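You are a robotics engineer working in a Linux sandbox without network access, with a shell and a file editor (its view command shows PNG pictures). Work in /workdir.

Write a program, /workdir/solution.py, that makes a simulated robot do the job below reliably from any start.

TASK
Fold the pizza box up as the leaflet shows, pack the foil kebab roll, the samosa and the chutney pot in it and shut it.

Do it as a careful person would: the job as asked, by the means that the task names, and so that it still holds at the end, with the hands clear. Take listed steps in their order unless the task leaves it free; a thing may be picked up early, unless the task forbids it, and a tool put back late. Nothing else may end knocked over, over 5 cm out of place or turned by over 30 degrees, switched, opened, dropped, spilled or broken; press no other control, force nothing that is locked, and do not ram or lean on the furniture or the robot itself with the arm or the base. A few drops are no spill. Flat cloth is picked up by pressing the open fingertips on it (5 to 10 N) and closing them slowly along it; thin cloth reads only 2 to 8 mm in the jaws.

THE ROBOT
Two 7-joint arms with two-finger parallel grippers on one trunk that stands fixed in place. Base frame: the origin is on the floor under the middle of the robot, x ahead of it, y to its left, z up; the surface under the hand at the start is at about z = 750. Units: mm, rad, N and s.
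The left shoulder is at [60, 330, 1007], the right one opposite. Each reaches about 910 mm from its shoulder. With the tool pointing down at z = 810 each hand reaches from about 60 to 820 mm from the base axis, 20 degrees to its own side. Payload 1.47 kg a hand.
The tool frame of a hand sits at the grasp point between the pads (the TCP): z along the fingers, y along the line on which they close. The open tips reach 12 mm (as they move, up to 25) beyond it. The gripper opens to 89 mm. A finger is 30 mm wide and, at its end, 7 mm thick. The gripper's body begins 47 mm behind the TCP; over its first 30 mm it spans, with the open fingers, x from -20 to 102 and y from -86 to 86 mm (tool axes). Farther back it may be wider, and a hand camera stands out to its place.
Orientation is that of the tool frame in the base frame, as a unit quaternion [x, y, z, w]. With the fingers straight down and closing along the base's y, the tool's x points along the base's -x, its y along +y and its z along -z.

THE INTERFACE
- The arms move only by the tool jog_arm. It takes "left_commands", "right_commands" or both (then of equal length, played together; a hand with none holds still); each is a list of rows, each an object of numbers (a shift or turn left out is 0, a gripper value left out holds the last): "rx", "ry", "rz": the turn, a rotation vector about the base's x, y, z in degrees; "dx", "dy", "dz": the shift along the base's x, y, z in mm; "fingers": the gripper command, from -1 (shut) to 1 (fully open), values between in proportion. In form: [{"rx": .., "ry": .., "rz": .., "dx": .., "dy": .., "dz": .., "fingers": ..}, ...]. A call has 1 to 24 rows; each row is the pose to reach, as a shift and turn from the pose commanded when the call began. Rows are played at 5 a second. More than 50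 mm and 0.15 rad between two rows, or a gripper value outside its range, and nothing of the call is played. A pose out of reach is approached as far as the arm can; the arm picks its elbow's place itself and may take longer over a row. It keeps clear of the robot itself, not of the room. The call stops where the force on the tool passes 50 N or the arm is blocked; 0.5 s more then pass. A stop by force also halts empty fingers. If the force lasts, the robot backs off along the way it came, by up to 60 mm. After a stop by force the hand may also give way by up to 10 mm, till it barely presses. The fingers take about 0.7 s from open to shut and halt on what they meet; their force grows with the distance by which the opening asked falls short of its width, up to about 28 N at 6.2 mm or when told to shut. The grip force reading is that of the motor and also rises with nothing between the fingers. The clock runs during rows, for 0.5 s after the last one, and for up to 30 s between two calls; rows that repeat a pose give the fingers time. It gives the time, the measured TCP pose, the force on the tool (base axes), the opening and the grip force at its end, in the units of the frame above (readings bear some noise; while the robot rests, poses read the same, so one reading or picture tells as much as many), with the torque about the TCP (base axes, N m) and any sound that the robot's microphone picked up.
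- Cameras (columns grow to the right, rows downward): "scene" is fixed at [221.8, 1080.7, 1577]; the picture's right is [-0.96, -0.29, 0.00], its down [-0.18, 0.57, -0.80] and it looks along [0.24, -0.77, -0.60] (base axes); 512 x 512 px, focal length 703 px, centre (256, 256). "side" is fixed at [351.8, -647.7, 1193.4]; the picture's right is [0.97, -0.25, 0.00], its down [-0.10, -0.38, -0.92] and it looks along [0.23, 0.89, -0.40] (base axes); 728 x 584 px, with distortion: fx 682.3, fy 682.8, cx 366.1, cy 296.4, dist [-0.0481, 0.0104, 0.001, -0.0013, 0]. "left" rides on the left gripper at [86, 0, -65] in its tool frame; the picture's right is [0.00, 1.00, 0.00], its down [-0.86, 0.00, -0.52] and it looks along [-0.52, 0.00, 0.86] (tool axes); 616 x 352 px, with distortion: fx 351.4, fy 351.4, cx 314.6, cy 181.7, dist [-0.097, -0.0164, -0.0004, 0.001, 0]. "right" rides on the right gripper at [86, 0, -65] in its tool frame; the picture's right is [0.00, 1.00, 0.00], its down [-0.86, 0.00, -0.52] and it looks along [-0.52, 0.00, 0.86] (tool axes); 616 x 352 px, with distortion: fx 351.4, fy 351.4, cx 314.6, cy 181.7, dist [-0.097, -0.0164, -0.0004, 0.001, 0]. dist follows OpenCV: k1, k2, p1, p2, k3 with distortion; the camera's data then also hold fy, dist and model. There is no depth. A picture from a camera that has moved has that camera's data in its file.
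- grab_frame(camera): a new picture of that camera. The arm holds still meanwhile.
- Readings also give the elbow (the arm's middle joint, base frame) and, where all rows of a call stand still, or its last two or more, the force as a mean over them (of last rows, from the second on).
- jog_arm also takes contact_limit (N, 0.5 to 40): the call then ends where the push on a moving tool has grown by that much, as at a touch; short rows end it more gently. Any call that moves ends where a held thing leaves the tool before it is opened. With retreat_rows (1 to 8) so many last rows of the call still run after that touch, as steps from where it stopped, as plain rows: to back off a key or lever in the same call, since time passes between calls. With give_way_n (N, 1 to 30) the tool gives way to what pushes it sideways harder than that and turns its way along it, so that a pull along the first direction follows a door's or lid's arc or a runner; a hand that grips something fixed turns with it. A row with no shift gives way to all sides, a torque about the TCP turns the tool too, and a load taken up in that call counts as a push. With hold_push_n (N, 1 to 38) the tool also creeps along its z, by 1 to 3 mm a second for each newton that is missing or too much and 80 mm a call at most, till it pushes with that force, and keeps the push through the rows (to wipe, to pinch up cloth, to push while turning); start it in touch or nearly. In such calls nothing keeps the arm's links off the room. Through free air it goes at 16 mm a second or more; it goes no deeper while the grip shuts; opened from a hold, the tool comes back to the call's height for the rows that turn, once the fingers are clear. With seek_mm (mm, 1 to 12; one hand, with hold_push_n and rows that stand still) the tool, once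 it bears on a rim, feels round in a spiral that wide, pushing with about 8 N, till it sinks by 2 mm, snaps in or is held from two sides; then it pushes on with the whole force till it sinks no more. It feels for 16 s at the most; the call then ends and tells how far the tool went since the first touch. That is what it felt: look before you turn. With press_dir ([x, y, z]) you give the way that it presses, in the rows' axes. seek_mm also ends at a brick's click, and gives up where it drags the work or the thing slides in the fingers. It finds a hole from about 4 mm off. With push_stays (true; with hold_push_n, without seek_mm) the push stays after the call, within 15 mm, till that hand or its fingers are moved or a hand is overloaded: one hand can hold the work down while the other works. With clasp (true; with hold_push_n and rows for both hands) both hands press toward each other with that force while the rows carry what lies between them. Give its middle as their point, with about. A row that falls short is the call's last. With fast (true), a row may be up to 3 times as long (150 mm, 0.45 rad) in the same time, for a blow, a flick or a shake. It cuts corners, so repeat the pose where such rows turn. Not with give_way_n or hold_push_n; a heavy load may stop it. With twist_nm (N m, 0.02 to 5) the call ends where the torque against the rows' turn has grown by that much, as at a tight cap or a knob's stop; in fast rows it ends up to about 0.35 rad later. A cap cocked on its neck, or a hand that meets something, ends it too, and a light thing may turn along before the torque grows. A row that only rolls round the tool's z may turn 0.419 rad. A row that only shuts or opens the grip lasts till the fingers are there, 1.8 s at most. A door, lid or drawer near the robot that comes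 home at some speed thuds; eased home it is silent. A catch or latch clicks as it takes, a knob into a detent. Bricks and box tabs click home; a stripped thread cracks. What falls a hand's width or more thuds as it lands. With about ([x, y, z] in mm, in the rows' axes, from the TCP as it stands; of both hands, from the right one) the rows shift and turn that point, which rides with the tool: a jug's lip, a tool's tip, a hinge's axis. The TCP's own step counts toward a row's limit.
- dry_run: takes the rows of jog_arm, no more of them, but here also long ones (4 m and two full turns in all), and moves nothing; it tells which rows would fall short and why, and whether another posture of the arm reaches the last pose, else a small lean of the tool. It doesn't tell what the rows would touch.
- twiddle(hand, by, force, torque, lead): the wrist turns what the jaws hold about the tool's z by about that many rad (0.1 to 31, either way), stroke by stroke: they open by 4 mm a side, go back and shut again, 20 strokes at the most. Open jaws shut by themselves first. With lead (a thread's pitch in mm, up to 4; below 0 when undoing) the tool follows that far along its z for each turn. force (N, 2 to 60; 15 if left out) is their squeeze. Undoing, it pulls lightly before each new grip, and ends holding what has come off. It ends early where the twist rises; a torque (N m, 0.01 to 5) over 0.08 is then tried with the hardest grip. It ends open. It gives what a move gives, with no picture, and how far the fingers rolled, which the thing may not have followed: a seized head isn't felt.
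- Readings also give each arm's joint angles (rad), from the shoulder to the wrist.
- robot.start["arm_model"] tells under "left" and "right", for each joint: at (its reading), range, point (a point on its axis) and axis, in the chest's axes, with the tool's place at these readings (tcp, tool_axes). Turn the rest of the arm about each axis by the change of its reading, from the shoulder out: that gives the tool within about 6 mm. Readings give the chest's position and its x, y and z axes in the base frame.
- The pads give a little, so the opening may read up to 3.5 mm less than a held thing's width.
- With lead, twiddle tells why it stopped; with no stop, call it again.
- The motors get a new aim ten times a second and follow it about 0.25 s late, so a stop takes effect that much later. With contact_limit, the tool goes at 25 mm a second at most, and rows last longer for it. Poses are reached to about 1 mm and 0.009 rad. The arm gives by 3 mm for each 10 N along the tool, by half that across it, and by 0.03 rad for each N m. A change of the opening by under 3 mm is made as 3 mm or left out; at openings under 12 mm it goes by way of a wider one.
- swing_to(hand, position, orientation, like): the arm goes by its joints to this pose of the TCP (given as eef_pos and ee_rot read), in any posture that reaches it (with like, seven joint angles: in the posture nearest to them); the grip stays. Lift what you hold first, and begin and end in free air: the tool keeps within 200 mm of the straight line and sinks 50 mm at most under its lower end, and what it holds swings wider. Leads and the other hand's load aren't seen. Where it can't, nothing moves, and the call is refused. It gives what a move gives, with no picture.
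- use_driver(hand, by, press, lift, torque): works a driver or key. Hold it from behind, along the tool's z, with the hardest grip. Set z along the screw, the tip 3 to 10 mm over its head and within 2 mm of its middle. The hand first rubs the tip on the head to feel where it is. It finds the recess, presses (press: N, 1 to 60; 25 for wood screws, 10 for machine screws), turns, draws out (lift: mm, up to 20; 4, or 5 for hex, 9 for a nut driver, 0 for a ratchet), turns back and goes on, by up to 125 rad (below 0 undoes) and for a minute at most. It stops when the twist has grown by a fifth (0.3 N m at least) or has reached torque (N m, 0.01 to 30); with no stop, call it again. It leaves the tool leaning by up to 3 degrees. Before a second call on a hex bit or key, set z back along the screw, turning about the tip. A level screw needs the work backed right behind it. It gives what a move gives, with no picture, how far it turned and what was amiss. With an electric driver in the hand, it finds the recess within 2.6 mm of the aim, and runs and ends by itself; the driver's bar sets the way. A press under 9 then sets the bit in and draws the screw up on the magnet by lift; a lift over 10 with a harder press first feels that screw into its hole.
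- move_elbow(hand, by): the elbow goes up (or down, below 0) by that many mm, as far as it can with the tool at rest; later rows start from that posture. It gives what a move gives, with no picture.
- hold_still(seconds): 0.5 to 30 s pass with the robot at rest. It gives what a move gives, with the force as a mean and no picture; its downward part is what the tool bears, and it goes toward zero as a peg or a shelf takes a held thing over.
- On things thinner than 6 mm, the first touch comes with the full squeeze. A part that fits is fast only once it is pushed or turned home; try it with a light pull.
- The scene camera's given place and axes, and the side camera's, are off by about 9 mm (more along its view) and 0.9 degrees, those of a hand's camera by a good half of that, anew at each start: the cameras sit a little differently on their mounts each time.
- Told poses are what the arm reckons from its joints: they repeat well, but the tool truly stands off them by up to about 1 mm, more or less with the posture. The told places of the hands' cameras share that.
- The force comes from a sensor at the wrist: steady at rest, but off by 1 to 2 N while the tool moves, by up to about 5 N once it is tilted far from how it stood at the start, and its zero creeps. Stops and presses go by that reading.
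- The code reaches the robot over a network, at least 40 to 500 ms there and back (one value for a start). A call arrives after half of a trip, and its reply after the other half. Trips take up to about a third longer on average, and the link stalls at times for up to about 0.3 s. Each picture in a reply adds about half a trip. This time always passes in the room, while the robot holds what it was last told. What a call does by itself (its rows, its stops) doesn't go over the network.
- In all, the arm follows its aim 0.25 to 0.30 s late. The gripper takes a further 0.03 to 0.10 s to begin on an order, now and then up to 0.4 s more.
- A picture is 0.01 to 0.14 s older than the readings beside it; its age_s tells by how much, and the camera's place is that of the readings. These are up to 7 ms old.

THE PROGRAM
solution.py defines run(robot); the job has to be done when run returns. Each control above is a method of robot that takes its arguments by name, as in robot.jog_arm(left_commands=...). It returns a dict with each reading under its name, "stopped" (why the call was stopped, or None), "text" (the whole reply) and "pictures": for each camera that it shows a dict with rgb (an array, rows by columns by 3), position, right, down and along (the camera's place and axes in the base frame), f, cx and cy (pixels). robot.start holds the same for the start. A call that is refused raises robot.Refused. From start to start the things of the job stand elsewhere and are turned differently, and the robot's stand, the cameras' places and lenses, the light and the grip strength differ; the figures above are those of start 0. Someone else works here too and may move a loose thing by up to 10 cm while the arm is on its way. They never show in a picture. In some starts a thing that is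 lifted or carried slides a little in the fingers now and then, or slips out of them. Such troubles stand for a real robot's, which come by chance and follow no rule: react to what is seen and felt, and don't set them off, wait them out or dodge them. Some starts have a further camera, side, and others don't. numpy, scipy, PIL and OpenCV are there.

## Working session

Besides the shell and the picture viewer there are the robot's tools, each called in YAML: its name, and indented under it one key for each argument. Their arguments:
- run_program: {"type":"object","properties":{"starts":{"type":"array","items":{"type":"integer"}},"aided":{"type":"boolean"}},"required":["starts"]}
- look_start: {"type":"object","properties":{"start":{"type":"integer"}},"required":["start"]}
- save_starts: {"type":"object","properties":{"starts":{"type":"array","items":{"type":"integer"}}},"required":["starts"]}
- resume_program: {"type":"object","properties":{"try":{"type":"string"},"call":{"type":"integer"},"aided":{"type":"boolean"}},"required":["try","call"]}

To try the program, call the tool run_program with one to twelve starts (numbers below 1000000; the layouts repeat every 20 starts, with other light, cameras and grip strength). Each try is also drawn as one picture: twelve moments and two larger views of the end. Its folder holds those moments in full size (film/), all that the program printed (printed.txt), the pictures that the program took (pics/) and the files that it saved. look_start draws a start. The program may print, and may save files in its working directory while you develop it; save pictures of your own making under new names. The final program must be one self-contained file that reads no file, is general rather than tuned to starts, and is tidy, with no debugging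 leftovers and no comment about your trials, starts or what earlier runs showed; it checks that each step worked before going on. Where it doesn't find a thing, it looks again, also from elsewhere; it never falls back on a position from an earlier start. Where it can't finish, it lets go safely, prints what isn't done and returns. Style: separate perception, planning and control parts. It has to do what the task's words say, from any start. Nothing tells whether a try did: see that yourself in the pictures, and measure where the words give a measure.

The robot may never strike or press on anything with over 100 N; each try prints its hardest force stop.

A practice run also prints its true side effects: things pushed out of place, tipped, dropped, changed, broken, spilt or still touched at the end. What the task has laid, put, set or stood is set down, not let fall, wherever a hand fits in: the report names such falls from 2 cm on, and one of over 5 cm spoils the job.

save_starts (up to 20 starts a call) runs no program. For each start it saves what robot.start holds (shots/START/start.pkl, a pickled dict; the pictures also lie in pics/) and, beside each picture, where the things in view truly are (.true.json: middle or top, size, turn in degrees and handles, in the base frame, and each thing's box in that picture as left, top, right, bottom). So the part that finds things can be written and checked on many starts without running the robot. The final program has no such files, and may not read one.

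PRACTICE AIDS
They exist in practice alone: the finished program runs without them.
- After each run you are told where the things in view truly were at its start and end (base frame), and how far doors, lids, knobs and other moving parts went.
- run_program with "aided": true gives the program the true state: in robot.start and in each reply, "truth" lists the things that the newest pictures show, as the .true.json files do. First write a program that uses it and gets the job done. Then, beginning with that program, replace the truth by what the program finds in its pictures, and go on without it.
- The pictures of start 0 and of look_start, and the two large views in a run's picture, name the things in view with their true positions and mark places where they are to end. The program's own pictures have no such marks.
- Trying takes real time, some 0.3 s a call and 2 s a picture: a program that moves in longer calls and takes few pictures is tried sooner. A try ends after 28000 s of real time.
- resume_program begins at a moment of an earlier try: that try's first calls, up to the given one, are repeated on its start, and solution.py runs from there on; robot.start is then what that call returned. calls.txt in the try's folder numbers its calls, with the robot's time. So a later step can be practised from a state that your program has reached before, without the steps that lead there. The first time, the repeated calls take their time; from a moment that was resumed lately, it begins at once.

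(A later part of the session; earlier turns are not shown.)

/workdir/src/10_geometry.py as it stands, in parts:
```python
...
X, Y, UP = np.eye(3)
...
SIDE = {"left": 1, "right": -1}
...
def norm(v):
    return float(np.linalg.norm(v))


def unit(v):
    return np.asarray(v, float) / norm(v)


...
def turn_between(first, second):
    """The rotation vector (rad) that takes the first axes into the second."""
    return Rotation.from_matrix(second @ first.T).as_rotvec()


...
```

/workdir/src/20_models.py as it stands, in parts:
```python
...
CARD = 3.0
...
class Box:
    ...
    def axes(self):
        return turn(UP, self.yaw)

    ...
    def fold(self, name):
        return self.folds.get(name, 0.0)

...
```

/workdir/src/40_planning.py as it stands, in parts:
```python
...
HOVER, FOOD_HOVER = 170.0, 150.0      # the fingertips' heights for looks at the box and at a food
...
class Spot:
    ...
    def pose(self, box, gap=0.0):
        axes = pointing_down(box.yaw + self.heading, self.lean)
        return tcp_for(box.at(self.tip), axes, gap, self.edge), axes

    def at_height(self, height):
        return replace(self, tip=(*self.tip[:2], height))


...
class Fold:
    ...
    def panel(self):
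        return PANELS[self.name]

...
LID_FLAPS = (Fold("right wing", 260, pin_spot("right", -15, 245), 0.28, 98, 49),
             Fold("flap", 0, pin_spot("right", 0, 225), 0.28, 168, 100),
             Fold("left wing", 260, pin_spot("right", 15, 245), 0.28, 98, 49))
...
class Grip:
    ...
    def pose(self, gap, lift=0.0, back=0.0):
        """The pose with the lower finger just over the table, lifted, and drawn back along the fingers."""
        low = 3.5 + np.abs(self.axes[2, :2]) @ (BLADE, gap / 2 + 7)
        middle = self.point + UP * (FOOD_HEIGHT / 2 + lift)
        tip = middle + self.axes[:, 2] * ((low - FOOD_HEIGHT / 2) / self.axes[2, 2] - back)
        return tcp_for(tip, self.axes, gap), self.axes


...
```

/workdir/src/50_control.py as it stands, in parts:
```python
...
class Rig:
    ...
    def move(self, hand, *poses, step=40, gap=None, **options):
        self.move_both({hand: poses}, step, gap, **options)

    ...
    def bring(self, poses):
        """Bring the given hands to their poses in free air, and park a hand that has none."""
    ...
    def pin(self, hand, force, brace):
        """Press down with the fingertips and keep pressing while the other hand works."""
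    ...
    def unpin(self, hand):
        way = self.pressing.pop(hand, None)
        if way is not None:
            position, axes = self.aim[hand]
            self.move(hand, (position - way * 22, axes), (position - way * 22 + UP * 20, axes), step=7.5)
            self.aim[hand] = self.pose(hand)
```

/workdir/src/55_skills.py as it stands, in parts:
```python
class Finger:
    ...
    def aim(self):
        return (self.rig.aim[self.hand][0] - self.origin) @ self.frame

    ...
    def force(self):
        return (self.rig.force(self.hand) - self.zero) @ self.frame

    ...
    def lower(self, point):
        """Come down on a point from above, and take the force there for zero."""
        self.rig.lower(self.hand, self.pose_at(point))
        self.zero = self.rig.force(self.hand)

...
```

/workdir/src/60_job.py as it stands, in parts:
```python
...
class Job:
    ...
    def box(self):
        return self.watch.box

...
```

```bash
cd /workdir && cat dev_tail.py build.py; cat sm.sh lg.sh; ls runs | tail -30; ./sm.sh 064
```

```text
# ---- development tail: logging against the truth ----
import pickle, time, traceback, zlib, base64
np.set_printoptions(precision=1, suppress=True, linewidth=200)
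DEV = dict(calls=0, truth={}, shots=[], step='', log=open('log.txt', 'w'))
SHORT = {'left side': 'ls', 'right side': 'rs', 'left front ear': 'lfe', 'right front ear': 'rfe', 'left back ear': 'lbe', 'right back ear': 'rbe',
         'front wall': 'fw', 'wall top': 'wt', 'inner wall': 'iw', 'back wall': 'bw', 'lid': 'l', 'flap': 'lf', 'left wing': 'llw', 'right wing': 'rlw'}
def tname(n): return 'pizza box ' + {'flap': 'lid flap', 'left wing': 'left lid wing', 'right wing': 'right lid wing'}.get(n, n)
def log(*a): print(*a, file=DEV['log'], flush=True)
def tfolds(): return {n: DEV['truth'][tname(n)].get('now') for n in SHORT if tname(n) in DEV['truth']}
def tstate():
    b = DEV['truth'].get('pizza box', {})
    return f"[{b.get('centre')} {b.get('yaw')} " + ' '.join(f"{SHORT[n]}={v:.0f}" for n, v in tfolds().items() if v is not None and abs(v) > .5) + ']'
_call = Rig.call
def call(self, control, **a):
    DEV['calls'] += 1
    try: r = _call(self, control, **a)
    except Setback as e:
        log('  #', DEV['calls'], 'REFUSED', str(e)[:200]); raise
    t = r.get('truth')
    if t: DEV['truth'].update({x['name']: x for x in (t['things'] if isinstance(t, dict) else t)})
    if control != 'grab_frame':
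        hs = [h for h in HANDS if h + '_commands' in a or a.get('hand') == h]
        held = [f"({h[0]} F{vec(*r[h+'_ft_force'])})" for h in self.pressing if h not in hs]
        extra = [l for l in r['text'].split('\n') if not l.startswith(('left_', 'right_', 'chest', 't:', 'left joints', 'right joints', 'stops so far'))]
        log('  #', DEV['calls'], round(r['t'], 1), control[:4], *[f"{h[0]} {vec(*r[h+'_eef_pos'])} F{vec(*r[h+'_ft_force'])} g{r[h+'_finger_gap']}/{r[h+'_gripper_force']}" for h in hs], *held, tstate(), *[e[:150] for e in extra])
    return r
Rig.call = call
_shot = Watch.shot
def shot(self, hand, picture=None):
    s = _shot(self, hand, picture); pic = {**s[1], 'rgb': cv2.imencode('.webp', s[1]['rgb'], [cv2.IMWRITE_WEBP_QUALITY, 101])[1]}
    DEV['shots'].append(dict(n=DEV['calls'], step=DEV['step'], shot=(s[0], pic, *s[2:]), box=(self.box.x, self.box.y, self.box.yaw, dict(self.box.folds)), loose=list(self.loose), truth=dict(DEV['truth'])))
    return s
Watch.shot = shot
_fit = fit_box
def fit_box(views, box, *a, **k):
    b, q = _fit(views, box, *a, **k); t = DEV['truth'].get('pizza box'); tf = tfolds()
    err = f"err {b.x-t['centre'][0]:.1f} {b.y-t['centre'][1]:.1f} {b.yaw-t['yaw']:.1f}" if t else f'{b.x:.1f} {b.y:.1f} {b.yaw:.1f}'
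    log(f"FIT {len(DEV['shots'])-1} q={q:.2f} {err}", *[f"{SHORT[n]}={b.fold(n):.0f}/{tf.get(n)}" for n in (a[0] if a else ())])
    return b, q
_food = find_food
def find_food(kind, views, *a):
    f = _food(kind, views, *a); t = DEV['truth'].get(kind.name)
    log(f"FOOD {len(DEV['shots'])-1} {kind.name} s={f.score:.2f} {f.centre[:2]} {f.yaw:.0f}", t and (t['centre'], t['yaw'], t['tilt']))
    if t and OPT.get('true_food'):
        yaw = t['yaw'] + 90 * (kind.name == 'samosa')
        return Food(kind, vec(*t['centre'][:2], TABLE) - (kind.name == 'samosa') * 6.3 * turn(UP, yaw)[:, 1], yaw)
    return f
def state(job):
    w = job.watch; t = w.table
    return dict(cams={h: (c.white, c.offset) for h, c in w.cameras.items()}, box=(w.box.x, w.box.y, w.box.yaw, w.box.folds), loose=w.loose,
                foods={n: (f.centre, f.yaw) for n, f in w.foods.items()}, aim=job.rig.aim,
                table=t and (t.edge, np.uint8(t.to_clutter == 0), np.uint8(t.to_things == 0)), arm=DEV['arm'], calls=DEV['calls'])
def restore(job, s):
    w = job.watch; K = {k.name: k for k in KINDS}
    w.cameras = {h: Camera(*c) for h, c in s['cams'].items()}; w.box = Box(*s['box']); w.loose = s['loose']
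    w.foods = {n: Food(K[n], *f) for n, f in s['foods'].items()}; job.rig.aim = s['aim']
    t = w.table = Table.__new__(Table); t.chart = Chart((150, -600), (950, 800), 2.5); t.edge = s['table'][0]; DEV['calls'] = s['calls']
    t.to_clutter, t.to_things = (np.float32(ndimage.distance_transform_edt(m == 0) * 2.5) for m in s['table'][1:])
_attempt = Job.attempt
def attempt(self, title, step):
    DEV['step'] = title; DEV.setdefault('states', {})[title] = pickle.dumps(state(self))
    log('STEP', title, 'call', DEV['calls'], 'cpu', round(time.process_time()))
    def logged():
        try: step()
        except Setback as e:
            log('SETBACK', e, 'line', [f.lineno for f in traceback.extract_tb(e.__traceback__)], [f.name for f in traceback.extract_tb(e.__traceback__)]); raise
    ok = _attempt(self, title, logged); log('DONE' if ok else 'FAILED', title, tstate()); return ok
Job.attempt = attempt
def run(robot):
    s = OPT.get('state') and pickle.loads(zlib.decompress(base64.b64decode(OPT['state'])))
    if s: robot.start.update(s['arm'])
    DEV['arm'] = {k: robot.start[k] for k in ('arm_model', 'chest position')}
    job = Job(robot); Job.TRIES = OPT.get('tries', Job.TRIES); steps = job.steps()
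    if s: restore(job, s)
    job.steps = lambda: [steps[i] for i in OPT.get('steps', range(len(steps)))]
    if OPT.get('nosettle'): job.settle_box = lambda stage: None
    try: (experiment if OPT.get('exp') else Job.carry_out)(job)
    finally: pickle.dump(dict(shots=DEV['shots'], states=DEV.get('states'), cams=state(job)['cams']), open('dev.pkl', 'wb'))
"""build.py final | build.py [key=value ...]  (steps=range(..), tries=, true_food=1, resume=RUN:stepindex)"""
import glob,sys,pickle,zlib,base64
src=''.join(open(f).read() for f in sorted(glob.glob('/workdir/src/*.py')))
if sys.argv[1:]!=['final']:
    opt={}
    for a in sys.argv[1:]:
        k,v=a.split('=',1)
        if k=='resume':
            r,i=v.split(':'); st=pickle.load(open(glob.glob(f'/workdir/runs/{r}*/dev.pkl')[0],'rb'))['states']
            t=[k for k in st if i in k][0]; opt['state']=base64.b64encode(zlib.compress(st[t])).decode(); print(t,'call',pickle.loads(st[t])['calls'])
        else:
            opt[k]=eval(v); opt[k]=list(opt[k]) if isinstance(opt[k],range) else opt[k]
    src+=f'\nOPT = {opt!r}\n'+open('/workdir/dev_tail.py').read()
    if opt.get('exp'): src+=open(f"/workdir/{opt['exp']}.py").read()
compile(src,'solution.py','exec'); open('/workdir/solution.py','w').write(src); print(src.count('\n'),'lines')
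#!/bin/bash
# summary of a run: setbacks and final state
for d in runs/$1_start*; do echo "== $d $(grep -c '^  #' $d/log.txt) calls; $(grep -E '^(DONE|FAILED)' $d/log.txt | tail -1 | cut -c1-170)"; awk '/^STEP/{s=$2" "$3" "$4" "$5} /^  #/{n=$2} /^SETBACK/{sub(/; the commanded pose[^\[]*/,""); sub(/ \(the readings are from after the stop\)/,""); sub(/line \[[0-9, ]*\]/,""); gsub(/\047/,""); sub(/logged, /,""); sub(/, move, move_both, play/,""); print "   #"n, s":", substr($0,9,190)}' $d/log.txt; done
#!/bin/bash
# lg.sh run 'from' 'to' [width]
sed -n "/$2/,/$3/p" runs/$1/log.txt | sed -E 's/ (ls|rs|lfe|rfe|lbe|rbe)=(8[3-9]|9[0-2])//g; s/ fw=(89|90|91) wt=9[0-9] iw=8[0-9]//; s/, 75[0-2].0\]/]/; s/\.0([],\ ])/\1/g; s/ jog_//; s/  +/ /g; s/; the commanded pose.*//' | cut -c1-${4:-200}
058_start14
059_start0
059_start1
059_start14
059_start5
060_start0
061_start0
062_start0
063_start10
063_start11
063_start12
063_start2
063_start3
063_start4
063_start6
063_start7
063_start8
063_start9
064_start21
064_start22
064_start25
064_start29
064_start31
064_start33
064_start34
064_start35
064_start36
064_start37
064_start38
064_start39
== runs/064_start21 502 calls; DONE shut the lid [[392.0, -55.0, 751.0] 6.0 ls=90 rs=90 lfe=90 rfe=90 lbe=90 rbe=90 fw=90 wt=94 iw=86 bw=90 l=91 lf=99 llw=88 rlw=88]
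   #512 shut the lid call: stopped in row 8 (left hand): the arm was blocked (arm near the other arm)[1968, 1846, 1880, 1130, 1107] [shut_lid, swing_lid_over, move_both, play]
== runs/064_start22 353 calls; FAILED fold the lid's left wing up [[454.0, -60.0, 752.0] 0.0 ls=90 rs=90 lfe=90 rfe=90 lbe=86 rbe=89 fw=90 wt=94 iw=86 lf=99 rlw=48]
   #358 fold the lid's left: stopped in row 10 (right hand): the arm was blocked[1968, 1674, 1653, 1197, 1107] [fold_flap, pin_down, pin, play]
   #382 fold the lid's left: stopped in row 10 (right hand): the arm was blocked[1968, 1674, 1653, 1197, 1107] [fold_flap, pin_down, pin, play]
   #406 fold the lid's left: stopped in row 10 (right hand): the arm was blocked[1968, 1674, 1653, 1197, 1107] [fold_flap, pin_down, pin, play]
== runs/064_start25 276 calls; FAILED stand the front wall up and roll it over [[509.0, 139.0, 751.0] 0.0 ls=90 rs=90 lfe=86 rfe=84 lbe=88 rbe=89 wt=6 iw=52]
   #207 stand the front wall: the finger slipped off the flaps end  [roll_front, prise]
   #274 stand the front wall: the flaps end was not where it was seen  [roll_front, prise]
   #329 stand the front wall: the flaps end was not where it was seen  [roll_front, prise]
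== runs/064_start29 357 calls; FAILED fold the lid's left wing up [[499.0, 0.0, 752.0] 1.0 ls=90 rs=90 lfe=90 rfe=90 lbe=85 rbe=88 fw=90 wt=94 iw=85 lf=100 rlw=49]
   #362 fold the lid's left: stopped in row 10 (right hand): the arm was blocked[1968, 1674, 1653, 1197, 1107] [fold_flap, pin_down, pin, play]
   #386 fold the lid's left: stopped in row 10 (right hand): the arm was blocked[1968, 1674, 1653, 1197, 1107] [fold_flap, pin_down, pin, play]
   #410 fold the lid's left: stopped in row 10 (right hand): the arm was blocked[1968, 1674, 1653, 1197, 1107] [fold_flap, pin_down, pin, play]
== runs/064_start31 143 calls; FAILED fold the other side up [[440.0, 147.0, 751.0] 0.0 ls=97 rs=90 rfe=-33 rbe=-41]
   #88 fold the other side: the right hand fell short of its aim  [fold_second_side, fold_flap, push_over, go]
   #130 fold the other side: the flap did not come up with the finger  [fold_second_side, fold_flap, push_over]
   #173 fold the other side: the right hand fell short of its aim  [fold_second_side, fold_flap, push_over, go]
== runs/064_start33 356 calls; FAILED fold the lid's left wing up [[455.0, -61.0, 752.0] 1.0 ls=90 rs=90 lfe=90 rfe=90 lbe=86 rbe=85 fw=90 wt=94 iw=86 lf=99 rlw=47]
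   #361 fold the lid's left: stopped in row 10 (right hand): the arm was blocked[1968, 1674, 1653, 1197, 1107] [fold_flap, pin_down, pin, play]
   #385 fold the lid's left: stopped in row 10 (right hand): the arm was blocked[1968, 1674, 1653, 1197, 1107] [fold_flap, pin_down, pin, play]
   #409 fold the lid's left: stopped in row 10 (right hand): the arm was blocked[1968, 1674, 1653, 1197, 1107] [fold_flap, pin_down, pin, play]
== runs/064_start34 502 calls; DONE shut the lid [[415.0, -41.0, 751.0] 9.0 ls=90 rs=90 lfe=90 rfe=90 lbe=90 rbe=90 fw=90 wt=93 iw=86 bw=90 l=91 lf=99 llw=88 rlw=88]
   #456 pack the samosa call: the samosa is not in the fingers  [pack, transfer, pick, carry, tighten]
== runs/064_start35 380 calls; FAILED fold the lid's left wing up [[470.0, -35.0, 752.0] 0.0 ls=90 rs=90 lfe=90 rfe=90 lbe=86 rbe=87 fw=90 wt=94 iw=85 lf=99 rlw=47]
   #385 fold the lid's left: stopped in row 10 (right hand): the arm was blocked[1968, 1674, 1653, 1197, 1107] [fold_flap, pin_down, pin, play]
   #409 fold the lid's left: stopped in row 10 (right hand): the arm was blocked[1968, 1674, 1653, 1197, 1107] [fold_flap, pin_down, pin, play]
   #433 fold the lid's left: stopped in row 10 (right hand): the arm was blocked[1968, 1674, 1653, 1197, 1107] [fold_flap, pin_down, pin, play]
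== runs/064_start36 82 calls; FAILED fold one side up [[501.0, -25.0, 751.0] 23.0 ls=66]
   #40 fold one side up: the left hand fell short of its aim  [fold_first_side, fold_flap, push_over, go]
   #72 fold one side up: the flap did not come up with the finger  [fold_first_side, fold_flap, push_over]
   #103 fold one side up: the flap did not come up with the finger  [fold_first_side, fold_flap, push_over]
== runs/064_start37 370 calls; FAILED stand the front wall up and roll it over [[416.0, 73.0, 751.0] 4.0 ls=90 rs=90 lfe=87 rfe=87 lbe=86 rbe=86 fw=52 wt=33 iw=80]
   #311 stand the front wall: stopped in row 1 (right hand): the force on the tool changed by as much as was asked[1968, 1741, 1484, 1331, 1140, 1133, 1130, 1107] [roll_front, press_home, lower, lower]
   #366 stand the front wall: the flaps end was not where it was seen  [roll_front, prise]
   #421 stand the front wall: the flaps end was not where it was seen  [roll_front, prise]
== runs/064_start38 51 calls; FAILED fold one side up [[580.0, -83.0, 751.0] 23.0 ]
   #23 fold one side up: stopped in row 10 (left hand): the arm was blocked[1968, 1659, 1674, 1653, 1197, 1107] [fold_first_side, fold_flap, pin_down, pin, play]
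   #47 fold one side up: stopped in row 10 (left hand): the arm was blocked[1968, 1659, 1674, 1653, 1197, 1107] [fold_first_side, fold_flap, pin_down, pin, play]
   #71 fold one side up: stopped in row 10 (left hand): the arm was blocked[1968, 1659, 1674, 1653, 1197, 1107] [fold_first_side, fold_flap, pin_down, pin, play]
== runs/064_start39 334 calls; FAILED fold the lid's left wing up [[448.0, -51.0, 752.0] 0.0 ls=90 rs=90 lfe=90 rfe=90 lbe=85 rbe=87 fw=90 wt=94 iw=86 lf=99 rlw=46]
   #357 fold the lid's left: swing_to was refused: it found no way there; nothing moved  [fold_flap, pin_down, bring, swing, act, call, call]
   #372 fold the lid's left: the left hand cannot reach [293. 209. 944.]  [fold_flap, pin_down, bring, swing]
   #387 fold the lid's left: the left hand cannot reach [293. 209. 944.]  [fold_flap, pin_down, bring, swing]
```

```bash
cd /workdir && cat t21.py; cat t13.py; cat t11.py; cat dev_load.py
```

```text
from dev_load import *
import re
def track(arm,q,pose):
    p0,R0=arm.forward(q)[:2]; sp=turn_between(R0,pose[1]); q=q.copy()
    for k in np.linspace(0,1,25)[1:]:
        for _ in range(2):
            tcp,now,places,axes=arm.forward(q)
            e=np.r_[p0+(pose[0]-p0)*k-tcp,turn_between(now,Rotation.from_rotvec(sp*k).as_matrix()@R0)]
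            J=np.vstack([np.cross(axes,tcp-places).T,axes.T]); q+=np.linalg.pinv(J)@e
    return q
def links(a,q):
    tcp,tool,places,_=a.forward(q); knots=[*places[[3,4,6]],tcp-85*tool[:,2]]
    return [np.linspace(a,b,30) for a,b in zip(knots,knots[1:])]
if __name__=='__main__':
  for d in sorted(glob.glob('runs/06[34]_start*')):
    L=open(d+'/log.txt').read().split('STEP')
    for part in L[2:4]:
        part=part.split('SETBACK')[0] if 'would m' in part.split('SETBACK')[0] else part
        best=None; pin=None
        for l in part.split('\n'):
            m=re.search(r'jog_ (\w) \[([^]]*)\] F\[([^]]*)\] g\S+ (\(\w F)?.*\[\[(.*?)\] ([-\d.]+)',l)
            if not m: continue
            p=np.array(m[2].split(),float)
            if not m[4] and float(m[3].split()[2])>20: pin=(m[1],p)
            if m[4] and (re.search('[lr]s=15[6-9]',l) or 'would m' in l): best=(m[1],p,float(m[6]),'would m' in l,np.array(m[5].split(','),float)); break
        if not best: continue
        wh,ph=({'l':'left','r':'right'}[x[0]] for x in (best,pin)); box=Box(*best[4][:2],best[2]); side='left' if box.local(best[1])[0]<0 else 'right'
        f=side_fold(side,ph); T=[]
        for s,p in ((f.pin,pin[1]),(f.spots()[1],best[1])):
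            a=ARMS[s.hand]; q=a.posture(*s.at_height(HOVER).pose(box)); T.append(links(a,track(a,q,(p,s.pose(box)[1]))))
        D=np.array([[np.linalg.norm(a[:,None]-b,axis=2).min() for b in T[1]] for a in T[0]]).round().astype(int)
        if best[3] or D[:2].min()<125: print(d[5:],side,'pin',ph,D.ravel(),'BLOCKED' if best[3] else '')
import re,glob,sys,numpy as np
np.set_printoptions(precision=1,suppress=True)
OUT={'left side':180,'right side':0,'front wall':-90,'right wing':0,'flap':90,'left wing':180}
rows={}
for d in sorted(glob.glob(f'runs/{sys.argv[1]}_start*')):
    step=None; seq=[]
    def flush():
        global seq
        if len(seq)>3:
            k=[i for i,s in enumerate(seq) if s[0]>8]
            if k:
                a=max(k[0]-2,0); b=[i for i in k if i<k[0]+11][-1]; S=np.array(seq[a:b+1]); j=S[:,0].argmax()
                rows.setdefault(step,[]).append(f"{d[-2:].strip('t'):>2} P{S[:,0].max():4.1f} br0 {S[0,1]:4.1f} lat0 {S[0,2]:4.1f} N0 {S[0,3]:4.1f} | brmax {S[:,1].max():4.1f} ratio {(np.hypot(S[:,1],S[:,2])/np.maximum(S[:,3],9)).max():.2f} slid {np.hypot(*(S[-1,4:6]-S[0,4:6])):.0f} {'STOP' if S[-1,3]<9 or seq[-1][3]<9 else ''}")
        seq=[]
    for l in open(d+'/log.txt'):
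        if l.startswith(('STEP','SETBACK','DONE')):
            flush()
            if l.startswith('STEP'): step=next((k for k in OUT if k in l),None)
        m=re.search(r'jog_ \w \[.*?\] F\[(.*?)\].*\(\w F\[(.*?)\]\) \[\[(.*?)\] ([-\d.]+)',l)
        if m and step:
            W,H=(np.array(x.split(),float) for x in m.groups()[:2]); c=np.array(m[3].split(','),float); a=np.radians(float(m[4])+OUT[step])
            o=np.array([np.cos(a),np.sin(a),0]); t=np.array([-o[1],o[0],0])
            seq.append((W@o,-H@o,H@t,H[2],*c[:2]))
for k,v in rows.items(): print(k); print('\n'.join(v))
from dev_load import *
from plan20 import things
print(ARMS['left'].limits)
def mk(name,hand):
    sx=-1 if name=='left side' else 1
    return Fold(name,5*SIDE[OTHER[hand]],pin_spot(hand,-20*sx,5*SIDE[hand]),.25,159,93)
def room(h,q): a=ARMS[h]; return np.minimum(q-a.limits[:,0],a.limits[:,1]-q).min()
def gap(box,pair):
    sp=[];r=[]
    for s in pair:
        q=ARMS[s.hand].posture(*s.pose(box))
        if q is None: return -999,0
        sp.append(ARMS[s.hand].spheres(q)[:-7]); r.append(room(s.hand,q))
    a,b=sp
    return round((np.linalg.norm(a[:,None,:3]-b[:,:3],axis=2)-a[:,None,3]-b[:,3]).min()),min(r)
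P=Planner(ARMS,None)
for i in range(20):
    b=things(i)['pizza box']; box=Box(*b['centre'][:2],b['yaw']); out=[]
    for name in ('left side','right side'):
        for hand in HANDS:
            f=mk(name,hand); s=f.spots()
            g=[gap(box,p) for p in ((s[0].at_height(HOVER),s[1].at_height(HOVER)),(s[0],s[1]),(s[0],s[2]))]
            st=max(P.stretch(x.hand,*x.pose(box)) for x in s)
            out.append(f"{name[0]}/pin {hand[0]}: {min(x[0] for x in g):4d} r{min(x[1] for x in g):.2f} s{st:5.1f}")
    print(f"{i:2d} {box.x:4.0f} {box.y:5.0f} {box.yaw:3.0f} |",' | '.join(out))
import glob,pickle,numpy as np
np.set_printoptions(precision=2,suppress=True,linewidth=170)
for f in sorted(glob.glob('/workdir/src/*.py')): exec(compile(open(f).read(),f,'exec'))
START=pickle.load(open('/workdir/shots/0/start.pkl','rb'))
ARMS={h:Arm(h,START) for h in HANDS}
import cv2
def overlay(v,box,scale=1):
    im=np.clip(np.exp(v.light)[...,None]*np.dstack([np.exp(-v.colour[...,0]/2-v.colour[...,1]/6),np.exp(v.colour[...,1]/3),np.exp(v.colour[...,0]/2-v.colour[...,1]/6)])*1.25,0,255)
    im=(im*(0.6+0.4*v.seen[...,None])).astype(np.uint8); im[...,0]=np.where(v.seen<.5,np.minimum(255,im[...,0].astype(int)+60),im[...,0])
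    im=cv2.resize(im,None,fx=scale,fy=scale,interpolation=cv2.INTER_CUBIC)
    if box is not None:
        e=v.edges(box,3); fr=box.frames(); m=e.misses(v,fr)
        A,S=(np.array(p)[e.panel] for p in zip(*fr.values())); px=v.project(np.einsum('nij,nj->ni',A,e.flat)+S)
        for p,f,d in zip(px,e.found,m): cv2.circle(im,tuple(np.int32(((p+.5)*scale-.5)*8)),8,(0,200,0) if f and abs(d)<1.5 else (0,0,255),-1,cv2.LINE_AA,3)
    return im
def grid(ims,cols,path):
    h,w=max(i.shape[0] for i in ims),max(i.shape[1] for i in ims)
    ims=[cv2.copyMakeBorder(i if i.ndim==3 else cv2.cvtColor(i,cv2.COLOR_GRAY2BGR),0,h-i.shape[0],0,w-i.shape[1],0) for i in ims]; ims+= [ims[0]*0]*(-len(ims)%cols)
    cv2.imwrite(path,np.vstack([np.hstack(ims[k:k+cols]) for k in range(0,len(ims),cols)]))
def survey_views(i,run='052'):
    L=pickle.load(open(f'/workdir/runs/{run}_start{i}/log.pkl','rb'))
    cams={h:Camera(white_of([s['pic'] for s in L if s['hand']==h])) for h in HANDS}
    return cams,[View(s['pic'],cams[s['hand']],s['reading'][s['hand']+'_finger_gap'],ARMS[OTHER[s['hand']]].spheres(vec(*s['reading'][OTHER[s['hand']]+'_joint angles']))) for s in L]
def true_box(T):
    """least squares pose from the truth's panel middles"""
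    t=T['pizza box']; b=Box(*t['centre'][:2],t['yaw'])
    return b
def load(run):
    D=pickle.load(open(glob.glob(f'/workdir/runs/{run}/dev.pkl')[0],'rb'))
    for s in D['shots']: s['shot'][1]['rgb']=cv2.imdecode(s['shot'][1]['rgb'],1)
    cams={h:Camera(*c) for h,c in D['cams'].items()}
    return D['shots'],cams
def mkview(s,cams): h,p,g,a=s['shot']; return View(p,cams[h],g,a)
```

```bash
cd /workdir && ./lg.sh 064_start22 'STEP fold the lid.s left' 'SETBACK' 260 | tail -12; ./lg.sh 064_start21 'STEP fold the lid.s left' 'DONE' 260 | head -16; ./lg.sh 064_start38 'STEP fold one' 'SETBACK' 260 | tail -8; ls /workdir /workdir/runs/064_start22; grep -n "358\b" runs/064_start22/calls.txt | head
```

```text
STEP fold the lid's left wing up call 349 cpu 13
 # 350 634.4 r [450. 167.5 940.1] F[-0.7 0. 0. ] g0.0/20.8 [[455, -59] 0 lf=99 rlw=48]
 # 351 636.1 swin l [ 330.8 330. 1079.8] F[-0.3 0.1 -0.1] g0.0/22.8 [[455, -59] 0 lf=99 rlw=48]
 # 352 638.5 swin r [ 329.9 -269.9 1079.2] F[-0.6 -0.3 0.2] g0.0/20.6 [[455, -59] 0 lf=99 rlw=48]
 # 353 641.5 swin l [302.1 199.3 942.9] F[-0.3 0.3 0.1] g0.0/22.6 [[455, -59] 0 lf=99 rlw=48]
 # 354 644.8 swin r [469.7 188.5 948.3] F[-0.5 -0.2 0. ] g0.0/20.7 [[455, -59] 0 lf=99 rlw=48]
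FIT 41 q=0.91 err 1.5 -0.7 0.2 rlw=50/48.2 lf=98/98.9
 # 356 646.6 r [470.7 188.3 874.4] F[-0.5 0. 0. ] g0.0/20.2 [[455, -59] 0 lf=99 rlw=48]
 # 357 650.9 r [470.7 189. 784.1] F[-0.7 0.3 0.1] g0.0/20.1 [[455, -59] 0 lf=99 rlw=48]
 # 358 654.1 r [466.2 186.8 781.6] F[-1.3 -0.3 2.5] g0.0/20.5 [[455, -59] 0 lf=99 rlw=48] stopped in row 10 (right hand): the arm was blocked
SETBACK stopped in row 10 (right hand): the arm was blocked
STEP fold the lid's left wing up call 350 cpu 12
 # 351 567.2 r [425.4 166.6 939.3] F[-0.1 -0.2 -0.1] g0.0/19.9 [[446, -57] 4 lf=99 rlw=48]
 # 352 568.7 swin l [ 330.5 330.7 1079.4] F[-0.6 -0.4 0.2] g0.0/22.4 [[446, -57] 4 lf=99 rlw=48]
 # 353 571 swin r [ 329.9 -270.3 1079.9] F[-0.3 -0.4 0.4] g0.0/20.3 [[446, -57] 4 lf=99 rlw=48]
 # 354 576.9 swin l [274.1 190.1 944.3] F[-1. -0.3 0.2] g0.0/23.3 [[446, -57] 4 lf=99 rlw=48]
 # 355 580 swin r [443.4 189.2 948. ] F[-0.2 -0.2 0.3] g0.0/20.6 [[446, -57] 4 lf=99 rlw=48]
FIT 41 q=0.95 err -0.1 -2 -0.1 rlw=49/48 lf=98/99.3
 # 357 581.4 r [443.5 190.8 874.6] F[ 0.3 -0.2 0.9] g0.0/20.4 [[446, -57] 4 lf=99 rlw=48]
 # 358 586.4 r [443.9 191.4 783.9] F[ 0.1 -0.2 0.7] g0.0/20.3 [[446, -57] 4 lf=99 rlw=48]
 # 359 589 r [439.9 189.2 780.9] F[12.1 -1.9 34.6] g0.0/21.6 [[446, -57] 4 lf=99 rlw=48]
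FIT 42 q=0.92 err -0.1 -1.9 -0.1 rlw=49/48 lf=98/99.3
 # 361 590.4 l [274.8 189.8 870. ] F[-0.7 -0.9 0.5] g0.0/22.4 (r F[11.8 -2. 35.4]) [[446, -57] 4 lf=99 rlw=48]
 # 362 594.6 l [274.8 189.3 780.5] F[-0.8 -0.4 0.5] g0.0/22.9 (r F[11.8 -1.8 34.6]) [[446, -57] 4 lf=99 rlw=48]
 # 363 596 l [274.7 190. 774.4] F[-3.5 -0.3 5.9] g0.0/22.2 (r F[12.1 -1.9 34.7]) [[446, -57] 4 lf=99 rlw=48]
 # 364 598 l [280.2 190.5 775.1] F[-11.6 -0.7 5.4] g0.0/22 (r F[11.9 -1.6 34.8]) [[446, -57] 4 lf=99 rlw=48]
 # 365 599 l [280.5 190.6 775.3] F[-17.8 -3.5 6.3] g0.0/21.6 (r F[12.1 -1.5 34.6]) [[446, -57] 4 lf=99 rlw=48]
 # 17 36.9 swin r [ 329.4 -270.4 1079.4] F[-0.2 -0.1 0.2] g0.0/17.7 [[582, -84] 23 ]
 # 18 39.6 swin r [ 431.6 -153.1 944.2] F[0. 0. 0.4] g0.0/17.7 [[582, -84] 23 ]
 # 19 42.5 swin l [599.7 -76.5 947.7] F[-0.2 0.2 -0.5] g0.0/16.6 [[582, -84] 23 ]
FIT 8 q=0.93 err -0.4 0.2 -0.3
 # 21 44.7 l [600.1 -73.7 874.9] F[ 0.2 -0.3 0.3] g0.0/15.9 [[582, -84] 23 ]
 # 22 49.1 l [599.3 -73.1 784.9] F[ 0. -0.1 0.5] g0.0/15.7 [[582, -84] 23 ]
 # 23 52.4 l [593.8 -73.7 781. ] F[-2.2 0.9 3.6] g0.0/16 [[581, -83] 23 ] stopped in row 10 (left hand): the arm was blocked
SETBACK stopped in row 10 (left hand): the arm was blocked
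/workdir:
build.py
dev_base.py
dev_flap.py
dev_load.py
dev_tail.py
e1.py
ed.py
exp.py
exp_028.py
exp_043.py
kin.py
lg.sh
mkset.py
mont.py
pics
plan20.py
runs
shots
sm.sh
solution.py
src
start0
t.py
t10.py
t11.py
t12.py
t13.py
t14.py
t15.py
t16.py
t17.py
t18.py
t19.py
t2.py
t20.py
t21.py
t3.py
t4.py
t5.py
t6.py
t7.py
t8.py
t9.py
util.py
v

/workdir/runs/064_start22:
calls.txt
dev.pkl
film
film.png
log.txt
pics
printed.txt
solution.py
179:179 358.3 s jog_arm
358:358 654.1 s jog_arm
```

```bash
cd /workdir; grep -h "blocked" runs/064_start22/log.txt | head -2 | cut -c150-600; cat runs/064_start22/printed.txt | head -5
```

```text
w=86 lf=99 rlw=48] stopped in row 10 (right hand): the arm was blocked; the commanded pose is now the measured one
, 'fold_flap', 'pin_down', 'pin', 'play']
Setback in the step 'fold the lid's left wing up': stopped in row 10 (right hand): the arm was blocked; the commanded pose is now the measured one
Setback in the step 'fold the lid's left wing up': stopped in row 10 (right hand): the arm was blocked; the commanded pose is now the measured one
Setback in the step 'fold the lid's left wing up': stopped in row 10 (right hand): the arm was blocked; the commanded pose is now the measured one
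Not done: fold the lid's left wing up; raise the lid; pack the foil kebab roll; pack the samosa; pack the chutney pot; shut the lid
```

```bash
cd /workdir && cat > e1.py <<'EOF'

def experiment(job):
    rig=job.rig; fold=LID_FLAPS[2]; pin=fold.pin; hand=pin.hand
    rig.bring({hand: pin.at_height(HOVER).pose(job.box)})
    start=pin.at_height(CARD + 3).pose(job.box)
    rig.lower(hand, start)
    brace=job.box.axes@(fold.brace*fold.panel.outward)
    push, outward = brace - UP, rig.outward(hand)
    aside = np.cross(UP, outward) * SIDE[hand]
    way = unit(-UP + outward * (0.72 * push @ outward - 0.45) + aside * (1.6 * push @ aside - 0.08))
    print('way',way*100,'hold',37*push@way,'z',start[1][:,2]*100)
    try:
        for d in range(4,44,2):
            rig.move(hand,(start[0]+way*d,start[1]))
            e=rig.aim[hand][0]-rig.pose(hand)[0]
            print(d,e,round(norm(e),1),rig.force(hand),round(-rig.force(hand)@way,1), np.degrees(turn_between(rig.aim[hand][1],rig.pose(hand)[1])))
            if norm(rig.force(hand))>44: break
    except Setback as s: print(s)
    for f in (30,33,35,37):
        rig.move(hand,(start[0]+UP*10,start[1]),step=8); rig.move(hand,start,step=5)
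        try:
            rig.pin(hand,f,brace); print(f,rig.force(hand),rig.pose(hand)[0]-start[0]); rig.unpin(hand)
        except Setback as s: print(f,s)
EOF
python3 build.py "resume=064_start22:left wing" "exp='e1'"
```

```text
fold the lid's left wing up call 349
2005 lines
```

resume_program:
  try: "064_start22"
  call: 349
  aided: true

```text
start 22: the program ran to its end; ended at 688 s after 39 calls; force stops 0; side effects: pizza box lid is still touched; picture: runs/065_start22/film.png
truly, at the start (base frame, mm): pizza box middle [496.0, -21.0, 751.0], turned 1.0 degrees; foil kebab roll middle [710.0, -33.0, 764.0], turned -93.0 degrees; pizza box inside top [496.0, -19.0, 753.0], turned 1.0 degrees; samosa middle [684.0, 210.0, 764.0], turned 135.0 degrees; chutney pot middle [730.0, -138.0, 764.0], turned -68.0 degrees; pizza box wall top middle [500.0, -174.0, 751.0], turned to -0.0 degrees (shut 90.0, open 0.0); pizza box inner wall middle [501.0, -204.0, 751.0], turned to -0.0 degrees (shut 90.0, open 0.0); pizza box front wall middle [499.0, -144.0, 751.0], turned to -0.0 degrees (shut 90.0, open 0.0); toothpick holder middle [429.0, -261.0, 764.0], turned -46.0 degrees; pizza box right front ear middle [617.0, -141.0, 751.0], turned to -0.0 degrees (shut 90.0, open 0.0); pizza box left front ear middle [381.0, -146.0, 751.0], turned to -0.0 degrees (shut 90.0, open 0.0); holder cap middle [404.0, -284.0, 764.0], turned -49.0 degrees; peach saucer middle [595.0, -295.0, 761.0], turned -90.0 degrees; pizza box right side middle [615.0, -18.0, 751.0], turned to 0.0 degrees (shut 90.0, open 0.0); pizza box left side middle [378.0, -24.0, 751.0], turned to 0.0 degrees (shut 90.0, open 0.0); pizza box left lid wing middle [383.0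, 221.0, 751.0], turned to 0.0 degrees (shut 90.0, open 0.0)
truly, at the end (base frame, mm): pizza box middle [453.0, -61.0, 752.0], turned 1.0 degrees; foil kebab roll middle [710.0, -33.0, 764.0], turned -93.0 degrees; pizza box inside top [453.0, -59.0, 753.0], turned 1.0 degrees; samosa middle [684.0, 210.0, 764.0], turned 135.0 degrees; chutney pot middle [730.0, -138.0, 764.0], turned -68.0 degrees; pizza box lid middle [450.0, 181.0, 751.0], turned to 0.0 degrees (shut 90.0, open 0.0); pizza box lid flap middle [449.0, 269.0, 773.0], turned to 98.8 degrees (shut 90.0, open 0.0); pizza box right lid wing middle [551.0, 185.0, 767.0], turned to 48.2 degrees (shut 90.0, open 0.0); pizza box left lid wing middle [342.0, 183.0, 752.0], turned to 0.4 degrees (shut 90.0, open 0.0); pizza box back wall middle [451.0, 63.0, 752.0], turned to -0.1 degrees (shut 90.0, open 0.0); pizza box right back ear middle [514.0, 34.0, 778.0], turned to 89.3 degrees (shut 90.0, open 0.0); pizza box left back ear middle [389.0, 34.0, 778.0], turned to 86.1 degrees (shut 90.0, open 0.0); pizza box right side middle [544.0, -59.0, 778.0], turned to 89.9 degrees (shut 90.0, open 0.0); pizza box left side middle [361.0, -62.0, 778.0], turned to 90.0 degrees (shut 90.0, open 0.0); tumbler middle [680.0, 395.0, 796.0], turned -90.0 degrees; pizza box inner wall middle [454.0, -150.0, 778.0], turned to 85.5 degrees (shut 90.0, open 0.0)
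truly, parts that move: pizza box wall top turns from 90 (shut) to 0 (open) degrees: -0 at the start, -0 to 97.1 on the way, 93.8 at the end; pizza box inner wall turns from 90 (shut) to 0 (open) degrees: -0 at the start, -0 to 109.8 on the way, 85.5 at the end; pizza box front wall turns from 90 (shut) to 0 (open) degrees: -0 at the start, -0.2 to 90.6 on the way, 89.5 at the end; pizza box right front ear turns from 90 (shut) to 0 (open) degrees: -0 at the start, -76.3 to 149.8 on the way, 89.6 at the end; pizza box left front ear turns from 90 (shut) to 0 (open) degrees: -0 at the start, -76.6 to 151.8 on the way, 89.6 at the end; pizza box right side turns from 90 (shut) to 0 (open) degrees: 0 at the start, 0 to 160.4 on the way, 89.9 at the end; pizza box left side turns from 90 (shut) to 0 (open) degrees: 0 at the start, 0 to 160.5 on the way, 90 at the end; pizza box left lid wing turns from 90 (shut) to 0 (open) degrees: 0 at the start, 0 to 0.4 on the way, 0.4 at the end
way [-56.4 -15.  -81.2] hold 35.89514983721676 z [ -0.2  42.3 -90.6]
4 [ 0.3  0.4 -0.5] 0.7 [-0.3  0.5  0.9] 0.6 [-0.  -0.2 -0.1]
6 [-0.7  0.1 -2. ] 2.1 [0.3 0.4 2.7] 2.4 [ 0.1 -0.3 -0.1]
8 [-1.9 -0.1 -3.6] 4.1 [0.8 0.2 4.8] 4.4 [ 0.2 -0.2 -0.2]
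10 [-3.  -0.4 -5.1] 5.9 [1.3 0.3 6. ] 5.7 [ 0.2 -0.3 -0.2]
12 [-4.  -0.6 -6.7] 7.8 [ 1.6 -0.2  8.1] 7.4 [ 0.3 -0.5 -0.3]
14 [-5.1 -0.9 -8.3] 9.8 [2.5 0.2 8.9] 8.7 [ 0.4 -0.6 -0.3]
16 [-6.1 -1.2 -9.8] 11.6 [ 2.8 -0.2 11.2] 10.6 [ 0.5 -0.6 -0.4]
18 [ -7.2  -1.4 -11.4] 13.6 [ 3.9  0.2 12. ] 12.0 [ 0.7 -0.8 -0.4]
20 [ -8.2  -1.6 -13.1] 15.5 [ 5.6  1.  13.4] 14.2 [ 0.7 -1.  -0.4]
22 [ -9.2  -2.  -14.7] 17.5 [ 5.9  0.6 15.8] 16.2 [ 0.8 -1.3 -0.5]
24 [-10.3  -2.2 -16.3] 19.4 [ 7.   0.9 16.6] 17.6 [ 0.9 -1.3 -0.6]
26 [-11.3  -2.5 -17.9] 21.3 [ 7.4  0.7 19.2] 19.9 [ 1.1 -1.5 -0.5]
28 [-12.3  -2.7 -19.6] 23.3 [ 8.3  1.  20. ] 21.1 [ 1.2 -1.6 -0.6]
30 [-13.3  -3.  -21.1] 25.1 [ 8.5  0.6 22.4] 23.1 [ 1.1 -1.8 -0.7]
32 [-14.4  -3.3 -22.7] 27.1 [ 9.1  0.7 23.2] 24.1 [ 1.2 -2.  -0.7]
34 [-15.2  -3.3 -24.2] 28.8 [ 9.1  0.3 25.5] 25.9 [ 1.3 -2.1 -0.7]
36 [-16.2  -3.6 -25.9] 30.7 [ 9.4 -0.2 28. ] 28.0 [ 1.4 -2.3 -0.8]
38 [-17.3  -3.8 -27.5] 32.7 [10.3  0.3 29. ] 29.4 [ 1.6 -2.3 -0.7]
40 [-18.3  -4.1 -29. ] 34.5 [10.7 -0.1 31.3] 31.4 [ 1.5 -2.5 -0.9]
42 [-19.3  -4.4 -30.6] 36.5 [11.5  0.3 32.3] 32.8 [ 1.6 -2.6 -0.9]
30 [10.7  0.2 27.5] [-3.4 -2.1 -3.5]
33 [12.9 -0.1 29.2] [-3.3 -1.6 -3.3]
35 stopped in row 10 (right hand): the arm was blocked; the commanded pose is now the measured one
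37 stopped in row 10 (right hand): the arm was blocked; the commanded pose is now the measured one
```

```bash
cd /workdir && python3 t21.py; ./lg.sh 064_start21 'STEP shut' 'SETBACK' 260 | tail -8; cat t19.py
```

```text
063_start11 left pin left [177 108 108 180 106 106 255 147 132] BLOCKED
063_start12 left pin left [197 161 162 195 114 111 218 114  98] 
063_start3 left pin left [173 119 119 173  97  97 219 110  94] 
063_start7 left pin left [204 170 171 198 109 106 211 109  92] 
063_start8 left pin left [198 136 136 196 106 106 222 113  97] 
064_start25 left pin left [203 150 150 201 109 107 221 111  94] 
064_start29 left pin right [184 124 124 184  99  99 213 111  94] 
064_start31 left pin left [183 114 114 186 112 112 253 152 137] BLOCKED
064_start36 left pin right [184 114 114 188 110 110 243 146 130] BLOCKED
064_start37 left pin left [193 136 136 193 107 107 224 114  97] 
STEP shut the lid call 508 cpu 19
 # 509 813.9 swin l [ 330.4 330.2 1080. ] F[-1.4 -0.9 0.7] g0.0/23.1 [[375, -19] 12 bw=27 l=-1 lf=99 llw=46 rlw=50]
 # 510 815.9 swin l [465.2 265.5 943. ] F[-0.5 -0.9 1.2] g0.0/22.6 [[375, -19] 12 bw=27 l=-1 lf=99 llw=46 rlw=50]
 # 511 821 swin r [237.3 -88. 936.3] F[ 0.1 -0.7 0.9] g0.0/22.4 [[375, -19] 12 bw=27 l=-1 lf=99 llw=46 rlw=50]
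 # 512 824 l [465.6 268. 942.4] F[-0.5 0.4 0.9] g0.0/23 r [189.8 147.7 946.6] F[ 0.7 -0.8 0.8] g0.0/22.8 [[375, -19] 12 bw=27 l=-1 lf=99 llw=46 rlw=50] stopped in row 8 (left hand): the arm was blocked (arm near the other arm)
SETBACK stopped in row 8 (left hand): the arm was blocked (arm near the other arm)
from dev_load import *
import re,time
for d in sorted(glob.glob('runs/063_start*')+glob.glob('runs/059_start*')):
    D=pickle.load(open(d+'/dev.pkl','rb')); s=pickle.loads(list(D['states'].values())[1])
    t=Table.__new__(Table); t.chart=Chart((150,-600),(950,800),2.5); t.edge=s['table'][0]
    t.to_clutter,t.to_things=(np.float32(ndimage.distance_transform_edt(m==0)*2.5) for m in s['table'][1:])
    P=Planner({h:Arm(h,s['arm']) for h in HANDS},t); box=Box(*s['box']); t0=time.time(); f=P.first_side(box)
    other='left' if f.name=='right side' else 'right'
    g=P.place(box.folded({f.name:90}),TRAY_WORK+side_fold(other,other).spots())
    print(d[5:],round(box.x),round(box.y),round(box.yaw),'edge',t.edge,f.name,'pin',f.pin.hand,'->',g.x,g.y,g.yaw,round(time.time()-t0,1))
```

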